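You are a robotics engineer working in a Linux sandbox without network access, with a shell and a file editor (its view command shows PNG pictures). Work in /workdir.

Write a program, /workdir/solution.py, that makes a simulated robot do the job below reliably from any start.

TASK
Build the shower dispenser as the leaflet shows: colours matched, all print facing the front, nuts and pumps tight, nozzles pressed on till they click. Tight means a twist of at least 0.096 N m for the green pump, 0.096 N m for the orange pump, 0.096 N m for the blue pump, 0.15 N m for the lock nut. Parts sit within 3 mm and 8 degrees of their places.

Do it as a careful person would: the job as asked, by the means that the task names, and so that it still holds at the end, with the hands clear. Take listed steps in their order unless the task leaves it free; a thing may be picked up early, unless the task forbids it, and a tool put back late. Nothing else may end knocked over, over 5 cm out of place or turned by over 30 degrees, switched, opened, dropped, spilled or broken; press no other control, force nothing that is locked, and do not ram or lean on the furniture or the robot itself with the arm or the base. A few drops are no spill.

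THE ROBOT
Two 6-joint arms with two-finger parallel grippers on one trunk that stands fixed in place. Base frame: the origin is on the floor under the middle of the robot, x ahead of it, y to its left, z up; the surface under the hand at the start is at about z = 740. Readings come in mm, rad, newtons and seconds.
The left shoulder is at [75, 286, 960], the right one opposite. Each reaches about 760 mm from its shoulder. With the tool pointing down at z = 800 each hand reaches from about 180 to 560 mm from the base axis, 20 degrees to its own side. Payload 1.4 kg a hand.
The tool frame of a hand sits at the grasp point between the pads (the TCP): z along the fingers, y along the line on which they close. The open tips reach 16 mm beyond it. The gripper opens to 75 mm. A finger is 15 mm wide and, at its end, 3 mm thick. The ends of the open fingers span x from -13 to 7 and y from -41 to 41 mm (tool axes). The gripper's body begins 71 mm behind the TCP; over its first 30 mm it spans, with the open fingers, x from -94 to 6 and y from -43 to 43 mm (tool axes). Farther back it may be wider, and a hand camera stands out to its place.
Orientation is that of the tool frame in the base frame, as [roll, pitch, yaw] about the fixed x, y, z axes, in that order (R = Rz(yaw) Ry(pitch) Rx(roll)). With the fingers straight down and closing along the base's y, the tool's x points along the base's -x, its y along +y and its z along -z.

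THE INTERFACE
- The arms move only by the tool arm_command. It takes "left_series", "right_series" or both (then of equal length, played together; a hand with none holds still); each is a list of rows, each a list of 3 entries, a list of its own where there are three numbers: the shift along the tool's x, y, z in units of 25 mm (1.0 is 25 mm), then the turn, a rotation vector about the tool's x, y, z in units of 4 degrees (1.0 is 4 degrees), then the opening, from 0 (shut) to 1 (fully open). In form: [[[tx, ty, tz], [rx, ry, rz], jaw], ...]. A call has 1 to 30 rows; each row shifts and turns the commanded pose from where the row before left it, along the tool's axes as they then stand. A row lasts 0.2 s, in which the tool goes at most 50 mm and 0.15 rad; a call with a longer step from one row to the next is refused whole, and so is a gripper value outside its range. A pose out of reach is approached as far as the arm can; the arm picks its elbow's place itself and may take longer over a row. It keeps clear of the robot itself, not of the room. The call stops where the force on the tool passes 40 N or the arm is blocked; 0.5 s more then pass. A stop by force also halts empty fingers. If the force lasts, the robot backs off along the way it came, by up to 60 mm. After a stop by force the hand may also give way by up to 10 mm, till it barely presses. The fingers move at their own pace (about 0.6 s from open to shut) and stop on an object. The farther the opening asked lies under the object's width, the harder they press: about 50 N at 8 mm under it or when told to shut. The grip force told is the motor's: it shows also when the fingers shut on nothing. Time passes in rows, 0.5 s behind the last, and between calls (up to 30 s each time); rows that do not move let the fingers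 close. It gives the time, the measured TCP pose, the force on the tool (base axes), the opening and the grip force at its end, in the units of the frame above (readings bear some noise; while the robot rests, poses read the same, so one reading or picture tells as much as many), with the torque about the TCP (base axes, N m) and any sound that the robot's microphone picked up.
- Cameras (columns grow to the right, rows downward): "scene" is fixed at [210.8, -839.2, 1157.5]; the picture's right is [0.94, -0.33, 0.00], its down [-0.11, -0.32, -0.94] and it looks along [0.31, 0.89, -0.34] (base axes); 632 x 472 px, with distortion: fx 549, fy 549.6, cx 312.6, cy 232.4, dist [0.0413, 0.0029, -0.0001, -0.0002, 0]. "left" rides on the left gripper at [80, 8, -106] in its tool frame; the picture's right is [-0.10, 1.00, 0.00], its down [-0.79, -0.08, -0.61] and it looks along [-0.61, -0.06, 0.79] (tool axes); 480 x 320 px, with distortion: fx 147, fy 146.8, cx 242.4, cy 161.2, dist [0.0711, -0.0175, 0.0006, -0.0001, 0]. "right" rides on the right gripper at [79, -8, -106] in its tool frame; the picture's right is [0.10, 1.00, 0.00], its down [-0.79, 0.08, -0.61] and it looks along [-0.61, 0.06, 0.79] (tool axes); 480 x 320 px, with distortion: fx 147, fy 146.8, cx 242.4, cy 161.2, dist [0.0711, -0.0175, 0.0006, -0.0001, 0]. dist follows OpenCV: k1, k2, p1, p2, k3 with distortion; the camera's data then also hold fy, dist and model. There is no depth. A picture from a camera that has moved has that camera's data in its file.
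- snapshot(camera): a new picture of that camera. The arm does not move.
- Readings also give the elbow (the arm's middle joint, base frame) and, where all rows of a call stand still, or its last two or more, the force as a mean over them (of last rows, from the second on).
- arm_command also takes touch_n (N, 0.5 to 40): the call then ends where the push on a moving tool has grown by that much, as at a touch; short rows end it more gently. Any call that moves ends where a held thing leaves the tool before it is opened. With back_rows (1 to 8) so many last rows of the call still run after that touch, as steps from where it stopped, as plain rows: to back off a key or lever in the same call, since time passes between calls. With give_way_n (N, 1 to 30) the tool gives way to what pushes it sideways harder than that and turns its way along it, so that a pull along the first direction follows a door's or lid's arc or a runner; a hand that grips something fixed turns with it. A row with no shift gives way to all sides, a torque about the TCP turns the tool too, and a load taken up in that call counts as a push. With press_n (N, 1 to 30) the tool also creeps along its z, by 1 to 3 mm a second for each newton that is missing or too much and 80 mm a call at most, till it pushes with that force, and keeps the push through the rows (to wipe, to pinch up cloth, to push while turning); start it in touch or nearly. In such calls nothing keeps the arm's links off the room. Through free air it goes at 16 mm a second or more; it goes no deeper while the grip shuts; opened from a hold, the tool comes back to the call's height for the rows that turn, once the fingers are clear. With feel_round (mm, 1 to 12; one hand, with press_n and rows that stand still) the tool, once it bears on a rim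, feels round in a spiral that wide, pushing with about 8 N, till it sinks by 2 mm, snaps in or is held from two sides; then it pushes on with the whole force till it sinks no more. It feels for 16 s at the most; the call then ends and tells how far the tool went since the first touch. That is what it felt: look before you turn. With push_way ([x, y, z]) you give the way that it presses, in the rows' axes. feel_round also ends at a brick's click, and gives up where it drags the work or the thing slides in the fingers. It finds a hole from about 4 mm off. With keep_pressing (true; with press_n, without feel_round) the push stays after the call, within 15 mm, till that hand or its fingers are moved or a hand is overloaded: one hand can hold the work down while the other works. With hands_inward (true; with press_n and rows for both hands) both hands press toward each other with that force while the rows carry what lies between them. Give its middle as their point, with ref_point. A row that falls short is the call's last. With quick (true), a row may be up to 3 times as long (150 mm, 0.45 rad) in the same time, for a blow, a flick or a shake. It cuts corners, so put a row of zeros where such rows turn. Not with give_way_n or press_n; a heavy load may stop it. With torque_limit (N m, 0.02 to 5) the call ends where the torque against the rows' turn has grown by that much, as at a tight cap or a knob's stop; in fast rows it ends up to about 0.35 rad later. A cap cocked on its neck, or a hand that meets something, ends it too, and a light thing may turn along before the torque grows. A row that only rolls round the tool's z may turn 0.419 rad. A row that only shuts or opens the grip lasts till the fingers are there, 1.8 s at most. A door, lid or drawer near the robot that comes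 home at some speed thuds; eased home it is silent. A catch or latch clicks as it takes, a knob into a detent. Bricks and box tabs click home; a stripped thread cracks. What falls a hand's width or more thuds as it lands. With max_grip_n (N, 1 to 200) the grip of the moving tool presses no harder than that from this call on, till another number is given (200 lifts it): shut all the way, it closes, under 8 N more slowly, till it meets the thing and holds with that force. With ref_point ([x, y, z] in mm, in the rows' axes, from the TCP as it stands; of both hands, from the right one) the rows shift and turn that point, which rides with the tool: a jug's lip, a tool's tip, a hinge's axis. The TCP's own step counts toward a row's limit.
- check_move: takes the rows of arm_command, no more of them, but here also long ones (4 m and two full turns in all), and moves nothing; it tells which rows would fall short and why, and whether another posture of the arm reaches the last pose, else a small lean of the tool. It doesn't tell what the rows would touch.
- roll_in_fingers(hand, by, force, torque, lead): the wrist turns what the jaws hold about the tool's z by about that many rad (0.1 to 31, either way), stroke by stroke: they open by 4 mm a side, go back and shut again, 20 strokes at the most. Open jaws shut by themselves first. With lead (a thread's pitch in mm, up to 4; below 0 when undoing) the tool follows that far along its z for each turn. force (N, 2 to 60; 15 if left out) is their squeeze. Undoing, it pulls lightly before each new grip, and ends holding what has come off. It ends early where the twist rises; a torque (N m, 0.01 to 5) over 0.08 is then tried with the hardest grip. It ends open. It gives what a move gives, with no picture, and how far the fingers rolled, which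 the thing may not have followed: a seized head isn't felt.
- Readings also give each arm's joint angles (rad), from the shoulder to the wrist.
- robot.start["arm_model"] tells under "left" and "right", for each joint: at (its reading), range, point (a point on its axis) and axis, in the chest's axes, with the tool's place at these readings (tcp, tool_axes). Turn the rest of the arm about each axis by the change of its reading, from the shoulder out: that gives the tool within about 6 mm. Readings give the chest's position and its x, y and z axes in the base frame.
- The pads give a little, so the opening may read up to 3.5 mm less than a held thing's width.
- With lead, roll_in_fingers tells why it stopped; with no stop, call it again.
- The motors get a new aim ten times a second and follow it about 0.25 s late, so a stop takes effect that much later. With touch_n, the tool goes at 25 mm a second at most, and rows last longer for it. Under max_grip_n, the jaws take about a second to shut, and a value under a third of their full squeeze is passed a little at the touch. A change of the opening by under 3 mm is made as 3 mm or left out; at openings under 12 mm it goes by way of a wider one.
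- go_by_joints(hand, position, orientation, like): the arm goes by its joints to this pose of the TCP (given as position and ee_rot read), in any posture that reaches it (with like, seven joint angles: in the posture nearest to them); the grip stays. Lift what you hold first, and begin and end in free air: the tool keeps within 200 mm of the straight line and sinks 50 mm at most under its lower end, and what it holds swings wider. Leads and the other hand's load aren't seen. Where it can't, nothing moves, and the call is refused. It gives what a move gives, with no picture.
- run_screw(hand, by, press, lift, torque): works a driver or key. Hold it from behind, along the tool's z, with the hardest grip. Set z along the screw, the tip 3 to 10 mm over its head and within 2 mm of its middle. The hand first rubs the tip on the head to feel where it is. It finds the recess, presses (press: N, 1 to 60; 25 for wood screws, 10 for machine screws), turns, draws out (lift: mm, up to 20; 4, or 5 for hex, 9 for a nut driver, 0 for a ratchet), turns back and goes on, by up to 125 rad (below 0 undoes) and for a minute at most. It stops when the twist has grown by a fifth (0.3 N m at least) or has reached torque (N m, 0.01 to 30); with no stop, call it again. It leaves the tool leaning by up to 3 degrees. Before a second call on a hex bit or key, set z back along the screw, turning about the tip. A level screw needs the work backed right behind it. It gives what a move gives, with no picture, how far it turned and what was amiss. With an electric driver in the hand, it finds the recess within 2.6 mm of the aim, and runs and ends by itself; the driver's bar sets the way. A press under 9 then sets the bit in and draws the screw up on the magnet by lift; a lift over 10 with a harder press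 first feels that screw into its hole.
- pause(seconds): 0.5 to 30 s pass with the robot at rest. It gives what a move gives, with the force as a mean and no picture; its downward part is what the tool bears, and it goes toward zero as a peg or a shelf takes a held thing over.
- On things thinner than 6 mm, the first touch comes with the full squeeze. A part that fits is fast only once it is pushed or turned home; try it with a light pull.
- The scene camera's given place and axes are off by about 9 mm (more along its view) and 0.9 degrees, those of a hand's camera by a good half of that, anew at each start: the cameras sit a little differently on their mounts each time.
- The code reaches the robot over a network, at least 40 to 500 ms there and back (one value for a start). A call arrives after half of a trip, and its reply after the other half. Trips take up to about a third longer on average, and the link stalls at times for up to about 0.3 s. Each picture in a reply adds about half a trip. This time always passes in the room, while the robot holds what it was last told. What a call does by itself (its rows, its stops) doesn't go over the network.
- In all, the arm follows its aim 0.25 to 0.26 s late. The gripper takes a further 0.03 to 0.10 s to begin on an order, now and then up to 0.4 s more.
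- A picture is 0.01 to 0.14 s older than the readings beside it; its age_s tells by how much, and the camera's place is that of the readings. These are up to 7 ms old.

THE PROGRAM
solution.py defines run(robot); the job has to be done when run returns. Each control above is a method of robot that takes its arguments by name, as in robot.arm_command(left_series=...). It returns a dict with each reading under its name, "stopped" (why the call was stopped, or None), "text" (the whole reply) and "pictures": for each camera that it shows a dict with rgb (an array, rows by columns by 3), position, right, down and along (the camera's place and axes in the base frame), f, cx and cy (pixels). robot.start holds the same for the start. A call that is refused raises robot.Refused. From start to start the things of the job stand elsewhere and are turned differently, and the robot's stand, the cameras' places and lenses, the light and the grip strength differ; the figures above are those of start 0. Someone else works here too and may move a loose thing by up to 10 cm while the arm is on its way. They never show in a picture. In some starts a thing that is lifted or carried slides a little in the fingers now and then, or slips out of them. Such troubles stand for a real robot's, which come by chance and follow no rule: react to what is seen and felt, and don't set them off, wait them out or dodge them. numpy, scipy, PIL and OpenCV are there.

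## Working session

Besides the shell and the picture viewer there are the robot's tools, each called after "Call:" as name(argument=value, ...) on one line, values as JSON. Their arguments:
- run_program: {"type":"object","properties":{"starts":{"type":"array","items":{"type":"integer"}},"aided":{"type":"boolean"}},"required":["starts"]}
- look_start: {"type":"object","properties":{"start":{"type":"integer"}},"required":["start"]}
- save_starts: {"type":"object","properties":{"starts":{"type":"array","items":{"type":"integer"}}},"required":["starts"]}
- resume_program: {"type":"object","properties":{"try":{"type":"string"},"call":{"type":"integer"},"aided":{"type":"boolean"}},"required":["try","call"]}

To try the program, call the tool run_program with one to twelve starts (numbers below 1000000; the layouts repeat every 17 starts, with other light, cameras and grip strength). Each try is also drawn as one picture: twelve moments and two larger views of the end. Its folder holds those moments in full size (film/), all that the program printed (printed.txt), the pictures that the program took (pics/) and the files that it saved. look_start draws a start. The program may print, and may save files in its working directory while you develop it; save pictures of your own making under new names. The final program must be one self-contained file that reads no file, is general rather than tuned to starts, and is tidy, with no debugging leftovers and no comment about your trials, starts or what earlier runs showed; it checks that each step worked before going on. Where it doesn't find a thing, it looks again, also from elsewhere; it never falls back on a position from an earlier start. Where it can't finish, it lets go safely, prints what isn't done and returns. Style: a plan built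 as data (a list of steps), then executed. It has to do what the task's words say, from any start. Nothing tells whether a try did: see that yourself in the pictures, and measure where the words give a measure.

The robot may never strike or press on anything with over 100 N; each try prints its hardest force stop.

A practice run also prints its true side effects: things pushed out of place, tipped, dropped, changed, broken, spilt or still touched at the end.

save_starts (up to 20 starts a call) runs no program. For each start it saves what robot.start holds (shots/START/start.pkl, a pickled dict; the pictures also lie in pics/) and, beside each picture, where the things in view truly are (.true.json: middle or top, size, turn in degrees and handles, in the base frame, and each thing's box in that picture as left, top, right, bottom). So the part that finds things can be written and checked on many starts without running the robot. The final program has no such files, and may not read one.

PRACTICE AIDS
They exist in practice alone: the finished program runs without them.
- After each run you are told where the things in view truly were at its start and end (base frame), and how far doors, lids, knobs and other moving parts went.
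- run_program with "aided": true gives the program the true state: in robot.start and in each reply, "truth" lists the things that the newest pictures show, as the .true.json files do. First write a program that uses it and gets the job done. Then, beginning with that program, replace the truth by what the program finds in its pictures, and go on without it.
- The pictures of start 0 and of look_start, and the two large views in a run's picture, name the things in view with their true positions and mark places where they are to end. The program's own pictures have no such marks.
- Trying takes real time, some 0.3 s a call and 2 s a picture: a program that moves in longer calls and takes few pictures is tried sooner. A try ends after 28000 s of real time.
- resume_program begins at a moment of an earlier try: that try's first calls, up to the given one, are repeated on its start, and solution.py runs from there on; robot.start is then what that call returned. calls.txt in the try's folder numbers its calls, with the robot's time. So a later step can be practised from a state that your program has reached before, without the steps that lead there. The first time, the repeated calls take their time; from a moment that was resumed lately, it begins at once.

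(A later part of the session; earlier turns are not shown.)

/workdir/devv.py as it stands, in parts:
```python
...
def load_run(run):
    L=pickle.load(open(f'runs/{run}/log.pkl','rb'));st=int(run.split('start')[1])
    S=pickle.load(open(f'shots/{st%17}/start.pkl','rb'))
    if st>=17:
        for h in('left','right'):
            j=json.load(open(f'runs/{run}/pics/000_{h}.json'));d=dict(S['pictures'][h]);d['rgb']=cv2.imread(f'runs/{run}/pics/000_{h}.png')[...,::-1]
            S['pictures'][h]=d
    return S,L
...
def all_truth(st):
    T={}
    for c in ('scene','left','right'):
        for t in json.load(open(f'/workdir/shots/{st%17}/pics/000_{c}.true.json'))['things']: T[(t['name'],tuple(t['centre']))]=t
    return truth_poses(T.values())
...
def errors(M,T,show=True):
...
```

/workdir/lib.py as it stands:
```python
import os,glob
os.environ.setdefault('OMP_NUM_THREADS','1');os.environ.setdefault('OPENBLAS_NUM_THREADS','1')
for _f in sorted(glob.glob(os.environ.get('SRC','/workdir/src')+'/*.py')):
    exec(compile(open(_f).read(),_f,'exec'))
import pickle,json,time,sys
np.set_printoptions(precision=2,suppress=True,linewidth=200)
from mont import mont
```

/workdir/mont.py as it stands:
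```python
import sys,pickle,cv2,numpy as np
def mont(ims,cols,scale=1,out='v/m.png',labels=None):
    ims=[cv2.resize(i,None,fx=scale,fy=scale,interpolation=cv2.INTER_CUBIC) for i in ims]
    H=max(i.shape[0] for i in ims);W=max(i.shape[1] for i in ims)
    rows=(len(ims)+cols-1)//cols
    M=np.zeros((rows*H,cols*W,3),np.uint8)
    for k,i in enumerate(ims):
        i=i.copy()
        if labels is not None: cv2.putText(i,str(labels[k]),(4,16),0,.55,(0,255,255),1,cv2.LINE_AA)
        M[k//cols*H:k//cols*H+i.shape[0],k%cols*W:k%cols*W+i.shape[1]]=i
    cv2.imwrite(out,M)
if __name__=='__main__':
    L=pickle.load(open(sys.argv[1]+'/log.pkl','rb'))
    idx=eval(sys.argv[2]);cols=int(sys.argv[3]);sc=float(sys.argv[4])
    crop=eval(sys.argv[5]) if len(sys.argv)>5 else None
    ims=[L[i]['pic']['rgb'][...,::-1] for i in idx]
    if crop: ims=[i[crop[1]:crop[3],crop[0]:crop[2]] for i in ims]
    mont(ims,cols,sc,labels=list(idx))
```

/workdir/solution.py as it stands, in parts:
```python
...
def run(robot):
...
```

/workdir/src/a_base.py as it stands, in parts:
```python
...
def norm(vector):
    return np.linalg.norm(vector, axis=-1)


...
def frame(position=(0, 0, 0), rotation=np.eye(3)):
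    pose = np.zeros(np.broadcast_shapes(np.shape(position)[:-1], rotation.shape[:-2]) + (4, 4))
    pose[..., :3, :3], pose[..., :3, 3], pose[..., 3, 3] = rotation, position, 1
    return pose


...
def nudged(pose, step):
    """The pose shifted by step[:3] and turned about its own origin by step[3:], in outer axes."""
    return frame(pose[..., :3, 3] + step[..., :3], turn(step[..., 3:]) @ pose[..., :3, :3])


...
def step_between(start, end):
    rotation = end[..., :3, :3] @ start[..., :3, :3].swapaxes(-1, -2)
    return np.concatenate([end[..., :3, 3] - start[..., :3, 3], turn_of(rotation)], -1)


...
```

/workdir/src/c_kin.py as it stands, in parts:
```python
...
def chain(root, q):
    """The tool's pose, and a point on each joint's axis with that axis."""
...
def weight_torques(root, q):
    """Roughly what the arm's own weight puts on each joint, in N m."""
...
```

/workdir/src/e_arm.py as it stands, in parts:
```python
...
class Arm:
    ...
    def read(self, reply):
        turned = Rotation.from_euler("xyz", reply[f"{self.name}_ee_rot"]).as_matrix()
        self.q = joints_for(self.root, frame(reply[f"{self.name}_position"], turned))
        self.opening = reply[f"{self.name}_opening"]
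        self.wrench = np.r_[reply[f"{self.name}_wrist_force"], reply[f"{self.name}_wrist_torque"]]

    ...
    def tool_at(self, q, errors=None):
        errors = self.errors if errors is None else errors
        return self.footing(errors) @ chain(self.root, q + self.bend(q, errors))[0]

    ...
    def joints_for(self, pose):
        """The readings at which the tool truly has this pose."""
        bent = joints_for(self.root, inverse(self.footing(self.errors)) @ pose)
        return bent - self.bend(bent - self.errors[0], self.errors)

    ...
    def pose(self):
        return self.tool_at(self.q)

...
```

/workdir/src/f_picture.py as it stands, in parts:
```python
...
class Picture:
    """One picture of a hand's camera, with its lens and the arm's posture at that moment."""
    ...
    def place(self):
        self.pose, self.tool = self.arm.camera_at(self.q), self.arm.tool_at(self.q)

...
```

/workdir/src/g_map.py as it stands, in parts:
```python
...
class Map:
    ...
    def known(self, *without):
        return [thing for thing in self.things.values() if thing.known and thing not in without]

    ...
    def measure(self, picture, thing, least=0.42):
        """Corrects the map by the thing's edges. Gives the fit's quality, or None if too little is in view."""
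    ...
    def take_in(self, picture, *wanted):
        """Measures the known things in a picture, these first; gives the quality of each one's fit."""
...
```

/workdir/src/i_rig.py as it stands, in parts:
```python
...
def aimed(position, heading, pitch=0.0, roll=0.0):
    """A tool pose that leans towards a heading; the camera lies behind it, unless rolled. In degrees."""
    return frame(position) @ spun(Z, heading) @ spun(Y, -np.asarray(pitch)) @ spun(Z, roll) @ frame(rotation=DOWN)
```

```bash
cd /workdir && cat > t6.py <<'E'
from lib import *
np.set_printoptions(formatter={'float':lambda x:f'{x:5.1f}'})
for run in('010_start0','010_start13','010_start15'):
  rec=pickle.load(open(f'runs/{run}/rec.pkl','rb'))
  for h in('left','right'):
    r=[x for x in rec if x[0]==h];q0,g,aim,q=[np.array([x[k] for x in r]) for k in(1,2,3,4)]
    out=[]
    for j in range(6):
        m=np.abs(g-q0)[:,j]>.015;s=np.sign(g-q0)[m,j];lag=(aim-q)[m,j]*1000
        A=np.c_[np.ones(m.sum()),s];p=np.linalg.lstsq(A,lag,rcond=None)[0];out.append((*p,np.std(lag-A@p)))
    out=np.array(out);root=np.array([60,300,867.])
    e=chain(root,q)[0][:,:3,3]-chain(root,g)[0][:,:3,3];d=norm(g-q0)
    print(run[-2:],h[0],'bias',out[:,0],'fric',out[:,1],'sd',out[:,2],'hor rms big/mid/small',np.array([np.sqrt((e[m,:2]**2).sum(1).mean()) for m in(d>.3,(d<.3)&(d>.03),d<.03)]))
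E
python3 t6.py
```

```text
t0 l bias [  1.7   0.8  -2.1  -1.1  -1.1  -1.1] fric [  4.0   8.3   7.1   5.9   4.3   8.1] sd [  3.0   4.7   5.5   3.8   3.6   2.7] hor rms big/mid/small [  1.8   1.5   1.4]
t0 r bias [ -1.7  -1.9  -0.7   0.5   0.4   0.0] fric [  2.6   8.3   5.3   5.7   4.0   5.9] sd [  3.4   4.2   6.0   5.1   2.6   3.4] hor rms big/mid/small [  2.6   1.5   1.2]
13 l bias [  1.2  -2.5   0.5  -1.3  -0.2  -2.4] fric [  3.1  10.1   8.3   6.5   4.0   5.1] sd [  2.4   3.3   3.6   3.9   2.1   3.0] hor rms big/mid/small [  1.4   0.9   1.1]
13 r bias [ -0.8   0.4  -4.7   1.6  -0.4   0.6] fric [  2.1  10.0   8.0   5.4   4.4   3.6] sd [  1.8   3.2   4.0   4.0   1.3   4.0] hor rms big/mid/small [  1.7   1.1   1.4]
15 l bias [  0.4  -0.2  -0.9  -1.0  -0.2   0.5] fric [  2.4  10.7   8.2   4.8   5.1   6.2] sd [  3.6   3.8   4.5   3.7   2.9   4.3] hor rms big/mid/small [  2.0   1.4   1.3]
15 r bias [ -1.1   0.2  -0.8  -0.7   0.4   0.6] fric [  3.6   7.7   9.0   5.9   4.9   4.9] sd [  2.4   4.1   5.6   4.0   2.9   3.0] hor rms big/mid/small [  1.9   1.4   1.0]
```

```bash
cd /workdir; ls -la --time-style=full-iso runs/010_start13 runs/011_start13 runs/012_start13 | grep -E "solution|printed|calls" ; cat > t7.py <<'E'
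from devv import *
M,Ps=pickle.load(open('runs/010_start13/survey.pkl','rb'))
mont([P.raw[...,::-1] for P in Ps[9:]],3,1,labels=range(9,18))
print([np.round(a.errors*1000).astype(int).tolist() for a in M.arms][0])
E
python3 t7.py
```

```text
-rw-r--r--  1 agent agent     3075 1970-01-01 00:00:00.000000000 +0000 calls.txt
-rw-r--r--  1 agent agent     1096 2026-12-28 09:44:03.445452711 +0000 printed.txt
-rw-r--r--  1 agent agent     2020 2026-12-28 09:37:00.322899847 +0000 solution.py
-rw-r--r--  1 agent agent    2200 1970-01-01 00:00:00.000000000 +0000 calls.txt
-rw-r--r--  1 agent agent       0 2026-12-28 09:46:09.807226678 +0000 printed.txt
-rw-r--r--  1 agent agent    1055 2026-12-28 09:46:09.294870372 +0000 solution.py
-rw-r--r--  1 agent agent     1006 1970-01-01 00:00:00.000000000 +0000 calls.txt
-rw-r--r--  1 agent agent        0 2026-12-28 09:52:31.129474124 +0000 printed.txt
-rw-r--r--  1 agent agent      636 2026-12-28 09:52:30.632123175 +0000 solution.py
[[-9, 2, 1, 63, -14, -6], [0, 0, 0, 2, 0, 0], [0, 0, 0, 0, 0, 0], [-652, -232, 73, 1, -9, -4], [-1879, 3414, 1143, 3, 4, -3]]
```

View /workdir/v/m.png

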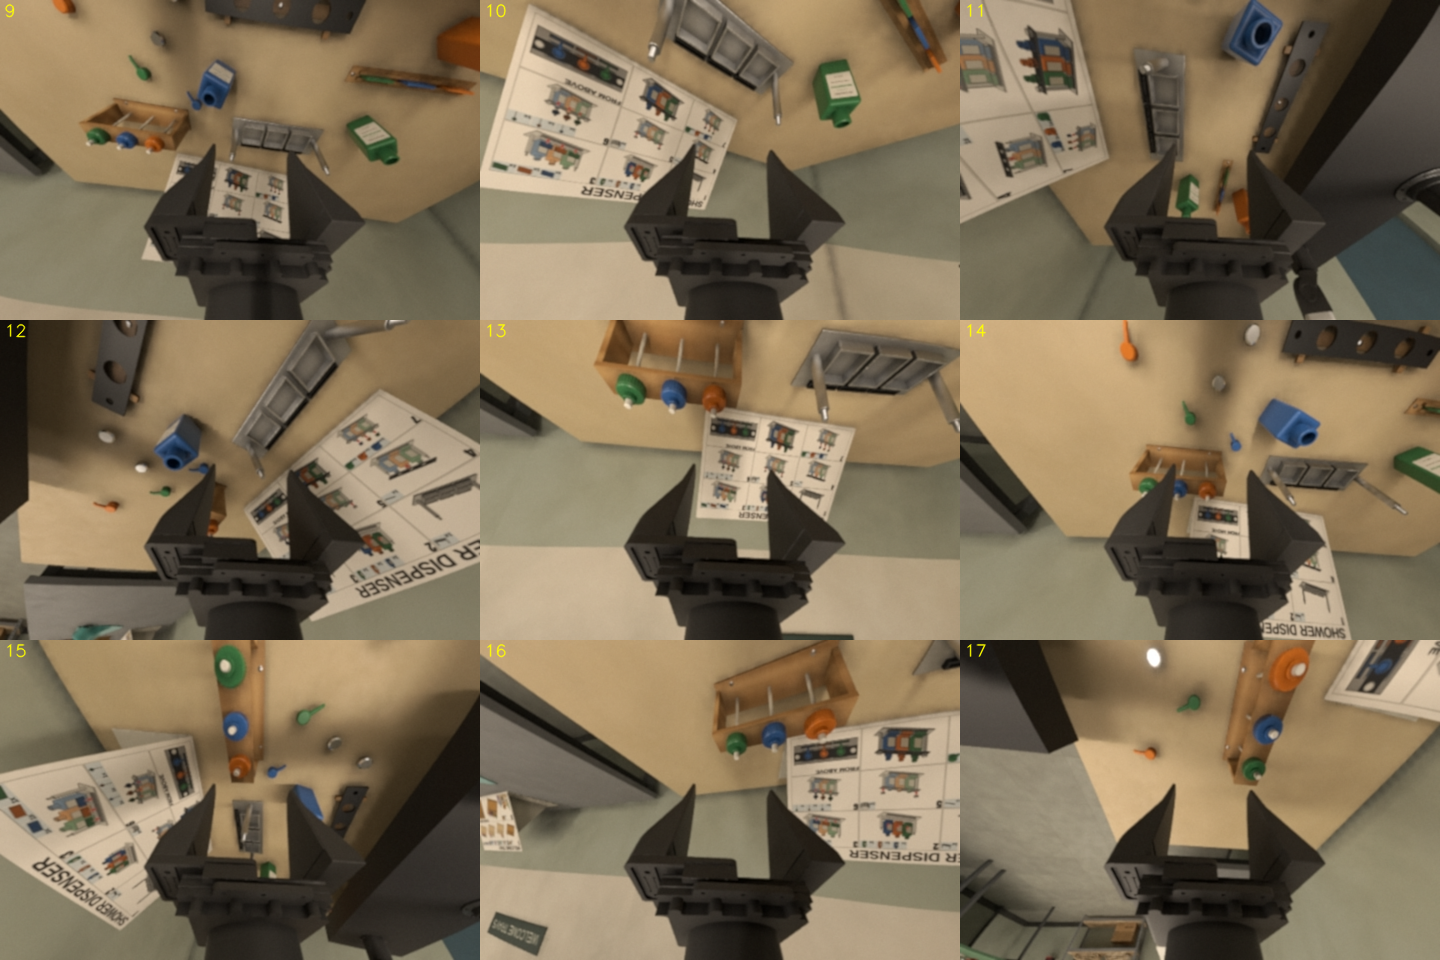

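```bash
cd /workdir && cat >> devv.py <<'E'
def load_survey(run):
    M0,Ps=pickle.load(open(f'runs/{run}/survey.pkl','rb'));st=int(run.split('start')[1])
    M=Map(pickle.load(open(f'shots/{st}/start.pkl','rb')))
    for P in Ps: P.arm=M.arms[P.arm.side<0];P.place()
    return M0,M,Ps,all_truth(st)
E
cat > t7.py <<'E'
from devv import *
for run in('010_start0','010_start13','010_start15'):
    M0,M,Ps,T=load_survey(run)
    for a,b in zip(M.arms,M0.arms): a.errors=b.errors.copy();print('free',a.name,(b.errors[0]*1000).round(),b.errors[3,:3],b.errors[4,:3])
    for it in range(3):
        e=[a.errors for a in M.arms];M.spread=np.diag(np.r_[np.tile(ARM_SPREAD.ravel(),2),np.ones(6*len(M.things))]**2)
        for n,p in T.items():
            if 'flask' in n and run[-2:]=='15' and 'green' in n or 'plate' in n: continue
            M.put(M.things[n],p,[.3,.3,.2,.002,.002,.01])
        q=[]
        for P in Ps: q+=[v for v in M.take_in(P).values() if v is not None]
    print(run,np.mean(q),np.mean(np.array(q)>0))
    for a in M.arms: print('anch',a.name,(a.errors[0]*1000).round(),a.errors[3,:3],a.errors[4,:3])
E
time python3 t7.py
```

```text
free left [ -8.   7.  -1.   1.  -5. -21.] [-1.69  0.75  1.15] [ 8.96  0.02 -2.43]
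free right [ -7.  -3.  -0.  47.   1. -22.] [ 2.76 -0.11  1.19] [ 0.86  1.53 -4.82]
010_start0 0.7961128215696703 0.9538461538461539
anch left [  1.  -2.   9.  -2.  -7. -20.] [ 2.67 -0.37  0.58] [ 8.23  0.18 -1.57]
anch right [  0.  -4.   3.  45.   1. -22.] [13.26 -0.24 -1.64] [ 0.34  3.03 -6.89]
free left [ -9.   2.   1.  63. -14.  -6.] [-0.65 -0.23  0.07] [-1.88  3.41  1.14]
free right [ -5.  -5.  20.  78. -10.  36.] [ 1.86 -0.2  -0.98] [ 4.4  -9.07 -3.17]
010_start13 0.7106955448114102 0.8691588785046729
anch left [ -1.   1. -14.  80. -14.  -7.] [16.3   2.22 -5.16] [-2.63  3.57  0.51]
anch right [  0.   1.  16.  82. -14.  36.] [23.51  3.78 -1.52] [ 4.44 -9.1  -2.13]
free left [  6.  -3.   6.  46.   9. -18.] [ 3.54 -1.48 -0.59] [-1.12  6.94 -4.04]
free right [ 13.  -9.   2. -11. -14.  14.] [-3.17  0.29 -0.8 ] [3.93 0.8  2.01]
010_start15 0.6928980243970944 0.8514851485148515
anch left [ -2.   8.  -4.  52.  13. -20.] [12.58 -1.29 -0.07] [-0.61  7.6  -4.51]
anch right [  3.  -6.   1. -11. -16.  15.] [-2.06  1.76 -0.24] [3.59 1.44 3.33]
real	0m18.947s
user	0m18.608s
sys	0m0.175s
```

```bash
cd /workdir && cat > t7.py <<'E'
from devv import *
OUT=[]
def base(M): M.spread=np.diag(np.r_[np.tile((ARM_SPREAD*[[1],[1],[1],[4],[1]]).ravel(),2),np.ones(6*len(M.things))]**2)
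def sets():
    for run in('010_start0','010_start13','010_start15'):
        M0,M,Ps,T=load_survey(run)
        for a,b in zip(M.arms,M0.arms): a.errors=b.errors.copy()
        yield run,M,Ps,T
    for st in(1,3,13,16):
        S,L=load_run(f'006_start{st}');M=Map(S);Ps=[]
        for r in L[::2]:
            a=M.arms[r['cam']=='right'];a.read(r['read']);Ps.append(Picture(r['pic'],a))
        yield f'006_{st}',M,Ps,all_truth(st)
for run,M,Ps,T in sets():
    for it in range(3):
        base(M)
        for n,p in T.items():
            if 'flask' in n and run[-2:]=='15' and 'green' in n or 'plate' in n: continue
            M.put(M.things[n],p,[.3,.3,.2,.002,.002,.01])
        q=[]
        for P in Ps: q+=[v for v in M.take_in(P).values() if v is not None]
    print(run,np.mean(q),np.mean(np.array(q)>0),[(a.errors[0]*1000).round().tolist()+a.errors[3,:3].round().tolist() for a in M.arms])
    for P in Ps:
        a=P.arm;e=a.errors.copy();d=np.zeros(len(M.spread))+1e-10;sl=a.slot[24:];d[sl]=np.array([4,4,4,.015,.015,.015])**2;M.spread=np.diag(d)
        P.place()
        for t in sorted(M.known(),key=lambda t:-t.kind.radius): M.measure(P,t,.6)
        tool=a.tool_at(P.q)[:3,:3];B=np.kron(np.eye(2),tool)
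        OUT.append((run,a.name,a.root,a.mount,P.q,P.pose.copy(),B@M.spread[np.ix_(sl,sl)]@B.T));a.errors=e
pickle.dump(OUT,open('cams2.pkl','wb'))
E
time python3 t7.py
cat > t8.py <<'E'
from lib import *
from scipy.optimize import least_squares
OUT=pickle.load(open('cams2.pkl','rb'))
keys=sorted({o[:2] for o in OUT})
def model(p,root,mount,q,use):
    g=lambda k:p[k] if k in use else np.zeros(6)
    qq=q+g('j')+(SAG+g('sag'))*weight_torques(root,q)+g('gain')*(q-HOME)
    T=chain(root,qq)[0]@nudged(np.eye(4),g('tool'))
    return nudged(frame(root),g('root'))@frame(-root)@T@nudged(mount,g('cam'))
PR=dict(j=[.05]*6,sag=[1e-6,.002,.002,.01,.01,1e-6],gain=[.02]*6,tool=[10]*3+[.05]*3,root=[15]*3+[.01]*3,cam=[5]*3+[.008]*3)
for use in(['j','cam'],['j','cam','sag'],['j','cam','gain'],['j','cam','root'],['j','cam','tool'],['cam','tool','root'],['j','cam','root','tool'],['j','cam','root','sag'],['j','cam','root','gain']):
    res=[];PP=[]
    for k in keys:
        O=[o for o in OUT if o[:2]==k];root,mount=O[0][2:4];q=np.array([o[4] for o in O]);C=np.array([o[5] for o in O])
        W=np.array([np.linalg.cholesky(np.linalg.inv(o[6]+np.diag(np.array([.4,.4,.4,.0015,.0015,.0015])**2))).T for o in O]);pr=np.concatenate([PR[u] for u in use])
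        f=lambda x:np.r_[(W@step_between(C,model(dict(zip(use,(x*pr).reshape(-1,6))),root,mount,q,use))[...,None]).ravel(),x]
        s=least_squares(f,np.zeros(len(pr)),loss='soft_l1');res.append(2*s.cost/len(O));PP.append(s.x*pr)
    print(use,np.array(res).round(1),np.mean(res).round(2))
    if use in(['j','cam','root'],):
        for k,p in zip(keys,PP): p=p.reshape(-1,6);print('   ',k,(p[0]*1000).round(),p[2,:3].round(),(p[2,3:]*1000).round(),p[1,:3].round())
E
python3 t8.py
```

```text
010_start0 0.7912657937123546 0.9461538461538461 [[-6.0, -2.0, 7.0, 1.0, -8.0, -19.0, 3.0, -0.0, 0.0], [-9.0, -5.0, 0.0, 48.0, 1.0, -21.0, 13.0, -0.0, -3.0]]
010_start13 0.7122776590342526 0.8691588785046729 [[-6.0, -2.0, -17.0, 85.0, -14.0, -8.0, 17.0, 2.0, -7.0], [-6.0, 1.0, 18.0, 79.0, -14.0, 37.0, 24.0, 4.0, -1.0]]
010_start15 0.7050850186292051 0.8712871287128713 [[5.0, 6.0, -3.0, 53.0, 13.0, -20.0, 13.0, -2.0, -1.0], [9.0, -6.0, 3.0, -14.0, -16.0, 15.0, -2.0, 2.0, 0.0]]
006_1 0.7604175552724852 0.8994413407821229 [[0.0, 6.0, -2.0, 0.0, 28.0, -40.0, 0.0, -2.0, 1.0], [1.0, -5.0, 9.0, 18.0, 14.0, 57.0, 7.0, 2.0, 0.0]]
006_3 0.6704360622377471 0.8246753246753247 [[-3.0, 21.0, -16.0, 41.0, -14.0, -39.0, 8.0, 1.0, -2.0], [2.0, -20.0, -9.0, 17.0, -20.0, 23.0, 3.0, 1.0, -9.0]]
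006_13 0.6586032463326374 0.80625 [[0.0, 18.0, -14.0, 73.0, -15.0, -10.0, 14.0, 3.0, -7.0], [2.0, -19.0, -22.0, 124.0, -12.0, 33.0, 24.0, 3.0, -21.0]]
006_16 0.6831266375925261 0.8361581920903954 [[-3.0, 6.0, 6.0, 14.0, -28.0, 9.0, 7.0, 4.0, 5.0], [-1.0, -9.0, -17.0, 41.0, -5.0, 76.0, 5.0, 4.0, -7.0]]
['j', 'cam'] [10.7 13.3 23.6 47.5 10.4 11.9 12.5  5.9 13.3 24.2 18.3 51.3 12.2  6.7] 18.7
['j', 'cam', 'sag'] [10.5 12.  20.5 41.   9.5 10.5 10.9  5.7 12.1 22.1 17.8 47.6 11.1  6.4] 16.98
['j', 'cam', 'gain'] [10.1 10.3 19.8 38.8  8.9  9.1  9.9  4.5  8.3 17.1 14.2 34.8  8.3  5.2] 14.24
['j', 'cam', 'root'] [3.9 3.8 7.1 7.8 5.5 4.5 6.7 3.8 4.1 3.1 4.1 5.7 2.9 4.4] 4.82
    ('006_1', 'left') [ -8.   3.   3.  -4.  30. -40.] [-0. -3.  1.] [ -0. -16.  -0.] [1. 3. 5.]
    ('006_1', 'right') [-4. -4. 17.  9. 15. 55.] [7. 2. 2.] [  0. -10.  -0.] [0. 1. 3.]
    ('006_13', 'left') [ -1.  10. -11.  71. -15.  -6.] [14.  3. -9.] [  1. -11.  -0.] [-2.  4. -5.]
    ('006_13', 'right') [  3.  -5. -17. 113. -13.  30.] [ 22.   3. -17.] [ -6. -14.   0.] [  5. -10.  -9.]
    ('006_16', 'left') [  3.  -2.   4.  21. -29.   8.] [7. 3. 0.] [ -1. -11.   0.] [-2.  3.  5.]
    ('006_16', 'right') [  3. -12.  -2.  25.  -6.  75.] [ 6.  4. -2.] [-2.  1.  0.] [-1.  3.  3.]
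    ('006_3', 'left') [  5.  13.  -1.  26. -13. -36.] [8. 0. 0.] [ -3. -16.   0.] [-6.  4.  2.]
    ('006_3', 'right') [  8.  -9.   2.   1. -21.  22.] [ 2.  1. -3.] [-0. -9.  0.] [ 2. -0. -6.]
    ('010_start0', 'left') [ -0.   5.  20. -14.  -7. -22.] [ 3. -0.  2.] [  5. -19.   0.] [ 8. -0. -4.]
    ('010_start0', 'right') [  1.   2.   9.  38.   1. -21.] [13. -0.  0.] [-0. -9.  0.] [ 1.  3. -7.]
    ('010_start13', 'left') [ -3.   0.  -6.  76. -15.  -4.] [17.  3. -4.] [ 2. -9. -0.] [-3.  4. -0.]
    ('010_start13', 'right') [  2.  -1.  30.  71. -13.  31.] [24.  4. -1.] [ -0. -21.   0.] [  4. -10.  -4.]
    ('010_start15', 'left') [ -3.   3.   7.  44.  12. -16.] [13. -1.  1.] [  1. -11.  -0.] [-1.  8. -6.]
    ('010_start15', 'right') [  6.  -4.  -3. -10. -16.  15.] [-2.  2. -1.] [ 4. -7.  0.] [4. 1. 2.]
['j', 'cam', 'tool'] [10.5 13.2 23.5 47.1 10.3 11.6 12.2  5.7 12.9 24.  18.1 50.9 11.9  6.6] 18.46
['cam', 'tool', 'root'] [17.4 16.7 34.9 54.8 17.6  9.7 15.8 12.1  7.9 34.6 31.3 75.1 21.1 15.5] 26.04
['j', 'cam', 'root', 'tool'] [3.8 3.7 7.  7.3 5.4 4.2 6.6 3.6 3.7 2.9 3.9 5.4 2.6 4.3] 4.6
['j', 'cam', 'root', 'sag'] [3.9 3.6 6.6 7.4 5.4 4.5 6.6 3.6 3.8 2.7 4.  5.2 2.6 4.1] 4.56
['j', 'cam', 'root', 'gain'] [3.7 3.1 6.5 6.5 5.1 4.  5.8 3.  2.6 2.3 2.8 4.1 2.2 3.1] 3.92
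real	1m27.146s
user	1m26.494s
sys	0m0.375s
```

```bash
cd /workdir && cat > t8.py <<'E'
from lib import *
from scipy.optimize import least_squares
OUT=pickle.load(open('cams2.pkl','rb'))
keys=sorted({o[:2] for o in OUT})
PR=np.array([[.012,.012,.012,.045,.025,.045],[1e-6,.001,.001,.005,.005,1e-6],[20,20,20,.005,.012,.005],[5,5,5,.006,.006,.006]])
def model(p,root,mount,q,ref):
    qq=q+p[0]+(SAG+p[1])*weight_torques(root,q)
    d=chain(root,ref)[0][:3,3]-chain(root,ref+p[0])[0][:3,3]
    return frame(d)@nudged(frame(root),p[2])@frame(-root)@chain(root,qq)[0]@nudged(mount,p[3])
R=[]
for k in keys:
    O=[o for o in OUT if o[:2]==k];root,mount=O[0][2:4];q=np.array([o[4] for o in O]);C=np.array([o[5] for o in O])
    W=np.array([np.linalg.cholesky(np.linalg.inv(o[6]+np.diag(np.array([.4,.4,.4,.0015,.0015,.0015])**2))).T for o in O])
    ref=joints_for(root,aimed((360,np.sign(root[1])*220,850),0))
    f=lambda x:np.r_[(W@step_between(C,model(x.reshape(4,6)*PR,root,mount,q,ref))[...,None]).ravel(),x]
    s=least_squares(f,np.zeros(24),loss='soft_l1');p=s.x.reshape(4,6)*PR;R.append(p)
    print(k,(p[0]*1000).round(),(p[1]*1000).round(1)[1:5],p[2,:3].round(1),(p[2,3:]*1000).round(),p[3,:3].round(),(p[3,3:]*1000).round())
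R=np.array(R)*np.array([[1000]*6,[1000]*6,[1,1,1,1000,1000,1000],[1,1,1,1000,1000,1000]]);print(R.mean(0),R.std(0),sep='\n');print(ref)
E
python3 t8.py
```

```text
('006_1', 'left') [ -7.   5.   1.  -4.  29. -40.] [-0.2  0.1  0.4  1.3] [ 0.4  1.8 -1.1] [  0. -17.  -1.] [1. 3. 5.] [ 3. -3.  0.]
('006_1', 'right') [-3. -5.  9. 17. 15. 55.] [ 0.1  0.2  4.7 -0.6] [ 0.2 -1.   2.6] [  1. -10.  -1.] [0. 1. 4.] [ 0. -4. -1.]
('006_13', 'left') [ -0.  14.  -6.  65. -15.  -6.] [-0.3 -0.2  6.9  0.2] [-1.3  4.1 -6.1] [  1. -11.  -0.] [-2.  4. -5.] [ 4.  1. -0.]
('006_13', 'right') [  3. -10.  -9. 108. -14.  30.] [ 0.5 -0.2  2.   0.3] [ 2.1 -4.5 -4.8] [ -4. -15.   0.] [  5. -10.  -8.] [-4. -2.  0.]
('006_16', 'left') [  3.   2.   0.  22. -29.   7.] [-0.2  0.1  3.3 -0.1] [0.3 0.7 1.6] [ -1. -11.   1.] [-2.  3.  6.] [ 3. -2. -1.]
('006_16', 'right') [ 3. -8. -1. 23. -6. 77.] [-0.2 -0.1  1.9 -0.9] [ 2.1 -0.7  3. ] [-2.  0.  0.] [-1.  3.  4.] [  3. -12.  -1.]
('006_3', 'left') [  4.  14.  -0.  25. -14. -36.] [-0.2 -0.   0.  -2. ] [ 0.4  2.7 -2. ] [ -2. -15.   1.] [-6.  4.  2.] [ 2. -0. -0.]
('006_3', 'right') [  7. -12.   1.   2. -21.  22.] [ 0.2  0.1  2.5 -0.2] [ 2.6 -0.9  0.5] [ 0. -9.  1.] [ 2. -0. -5.] [-8. -5. -0.]
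('010_start0', 'left') [  0.   1.  10.  -4.  -6. -23.] [ 0.4  0.1  4.4 -0.7] [ 0.   0.3 -1.1] [  4. -19.   0.] [ 8. -0. -2.] [8. 6. 0.]
('010_start0', 'right') [  1.  -3.   5.  43.   1. -20.] [ 0.6  0.1  3.1 -1.4] [ 1.8 -1.3  2.2] [ 1. -9.  0.] [ 1.  3. -6.] [-1. -0. -0.]
('010_start13', 'left') [ -3.  -0.  -3.  73. -15.  -3.] [ 0.   0.   1.5 -0.7] [0.6 3.2 1.4] [ 2. -9. -0.] [-3.  4.  0.] [ 4.  5. -1.]
('010_start13', 'right') [  2.  -2.  13.  86. -13.  31.] [0.  0.4 5.7 0.3] [-0.1 -4.9  0.5] [ -0. -22.   0.] [  4. -10.  -2.] [-1. -1.  0.]
('010_start15', 'left') [ -3.   5.   4.  46.  11. -15.] [-0.3  0.1  3.6 -0.1] [0.8 3.4 1.4] [  1. -11.  -0.] [-1.  8. -4.] [ 2.  0. -0.]
('010_start15', 'right') [  5.  -5.  -0. -11. -16.  15.] [-0.1 -0.4  3.8 -0.5] [1.2 0.6 1.3] [ 3. -8.  1.] [4. 1. 4.] [ 3.  5. -1.]
[[  0.86  -0.28   1.73  35.03  -6.62   6.64]
 [  0.     0.03   0.03   3.13  -0.36   0.  ]
 [  0.81   0.24  -0.05   0.31 -11.92   0.14]
 [  0.75   1.05  -0.43   1.35  -0.77  -0.3 ]]
[[ 3.67  7.63  5.82 35.3  15.13 32.76]
 [ 0.    0.28  0.19  1.87  0.77  0.  ]
 [ 1.02  2.65  2.62  2.01  5.31  0.56]
 [ 3.57  4.87  4.51  3.81  4.4   0.44]]
[ 0.23  0.42  0.28 -0.7  -0.   -0.23]
```

```bash
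cd /workdir && python3 -c "
from mont import *
mont([cv2.imread(f'shots/{s}/pics/000_scene.png') for s in (13,15,11,16)],2,1.1,labels=(13,15,11,16))"
```

```text
(no output)
```

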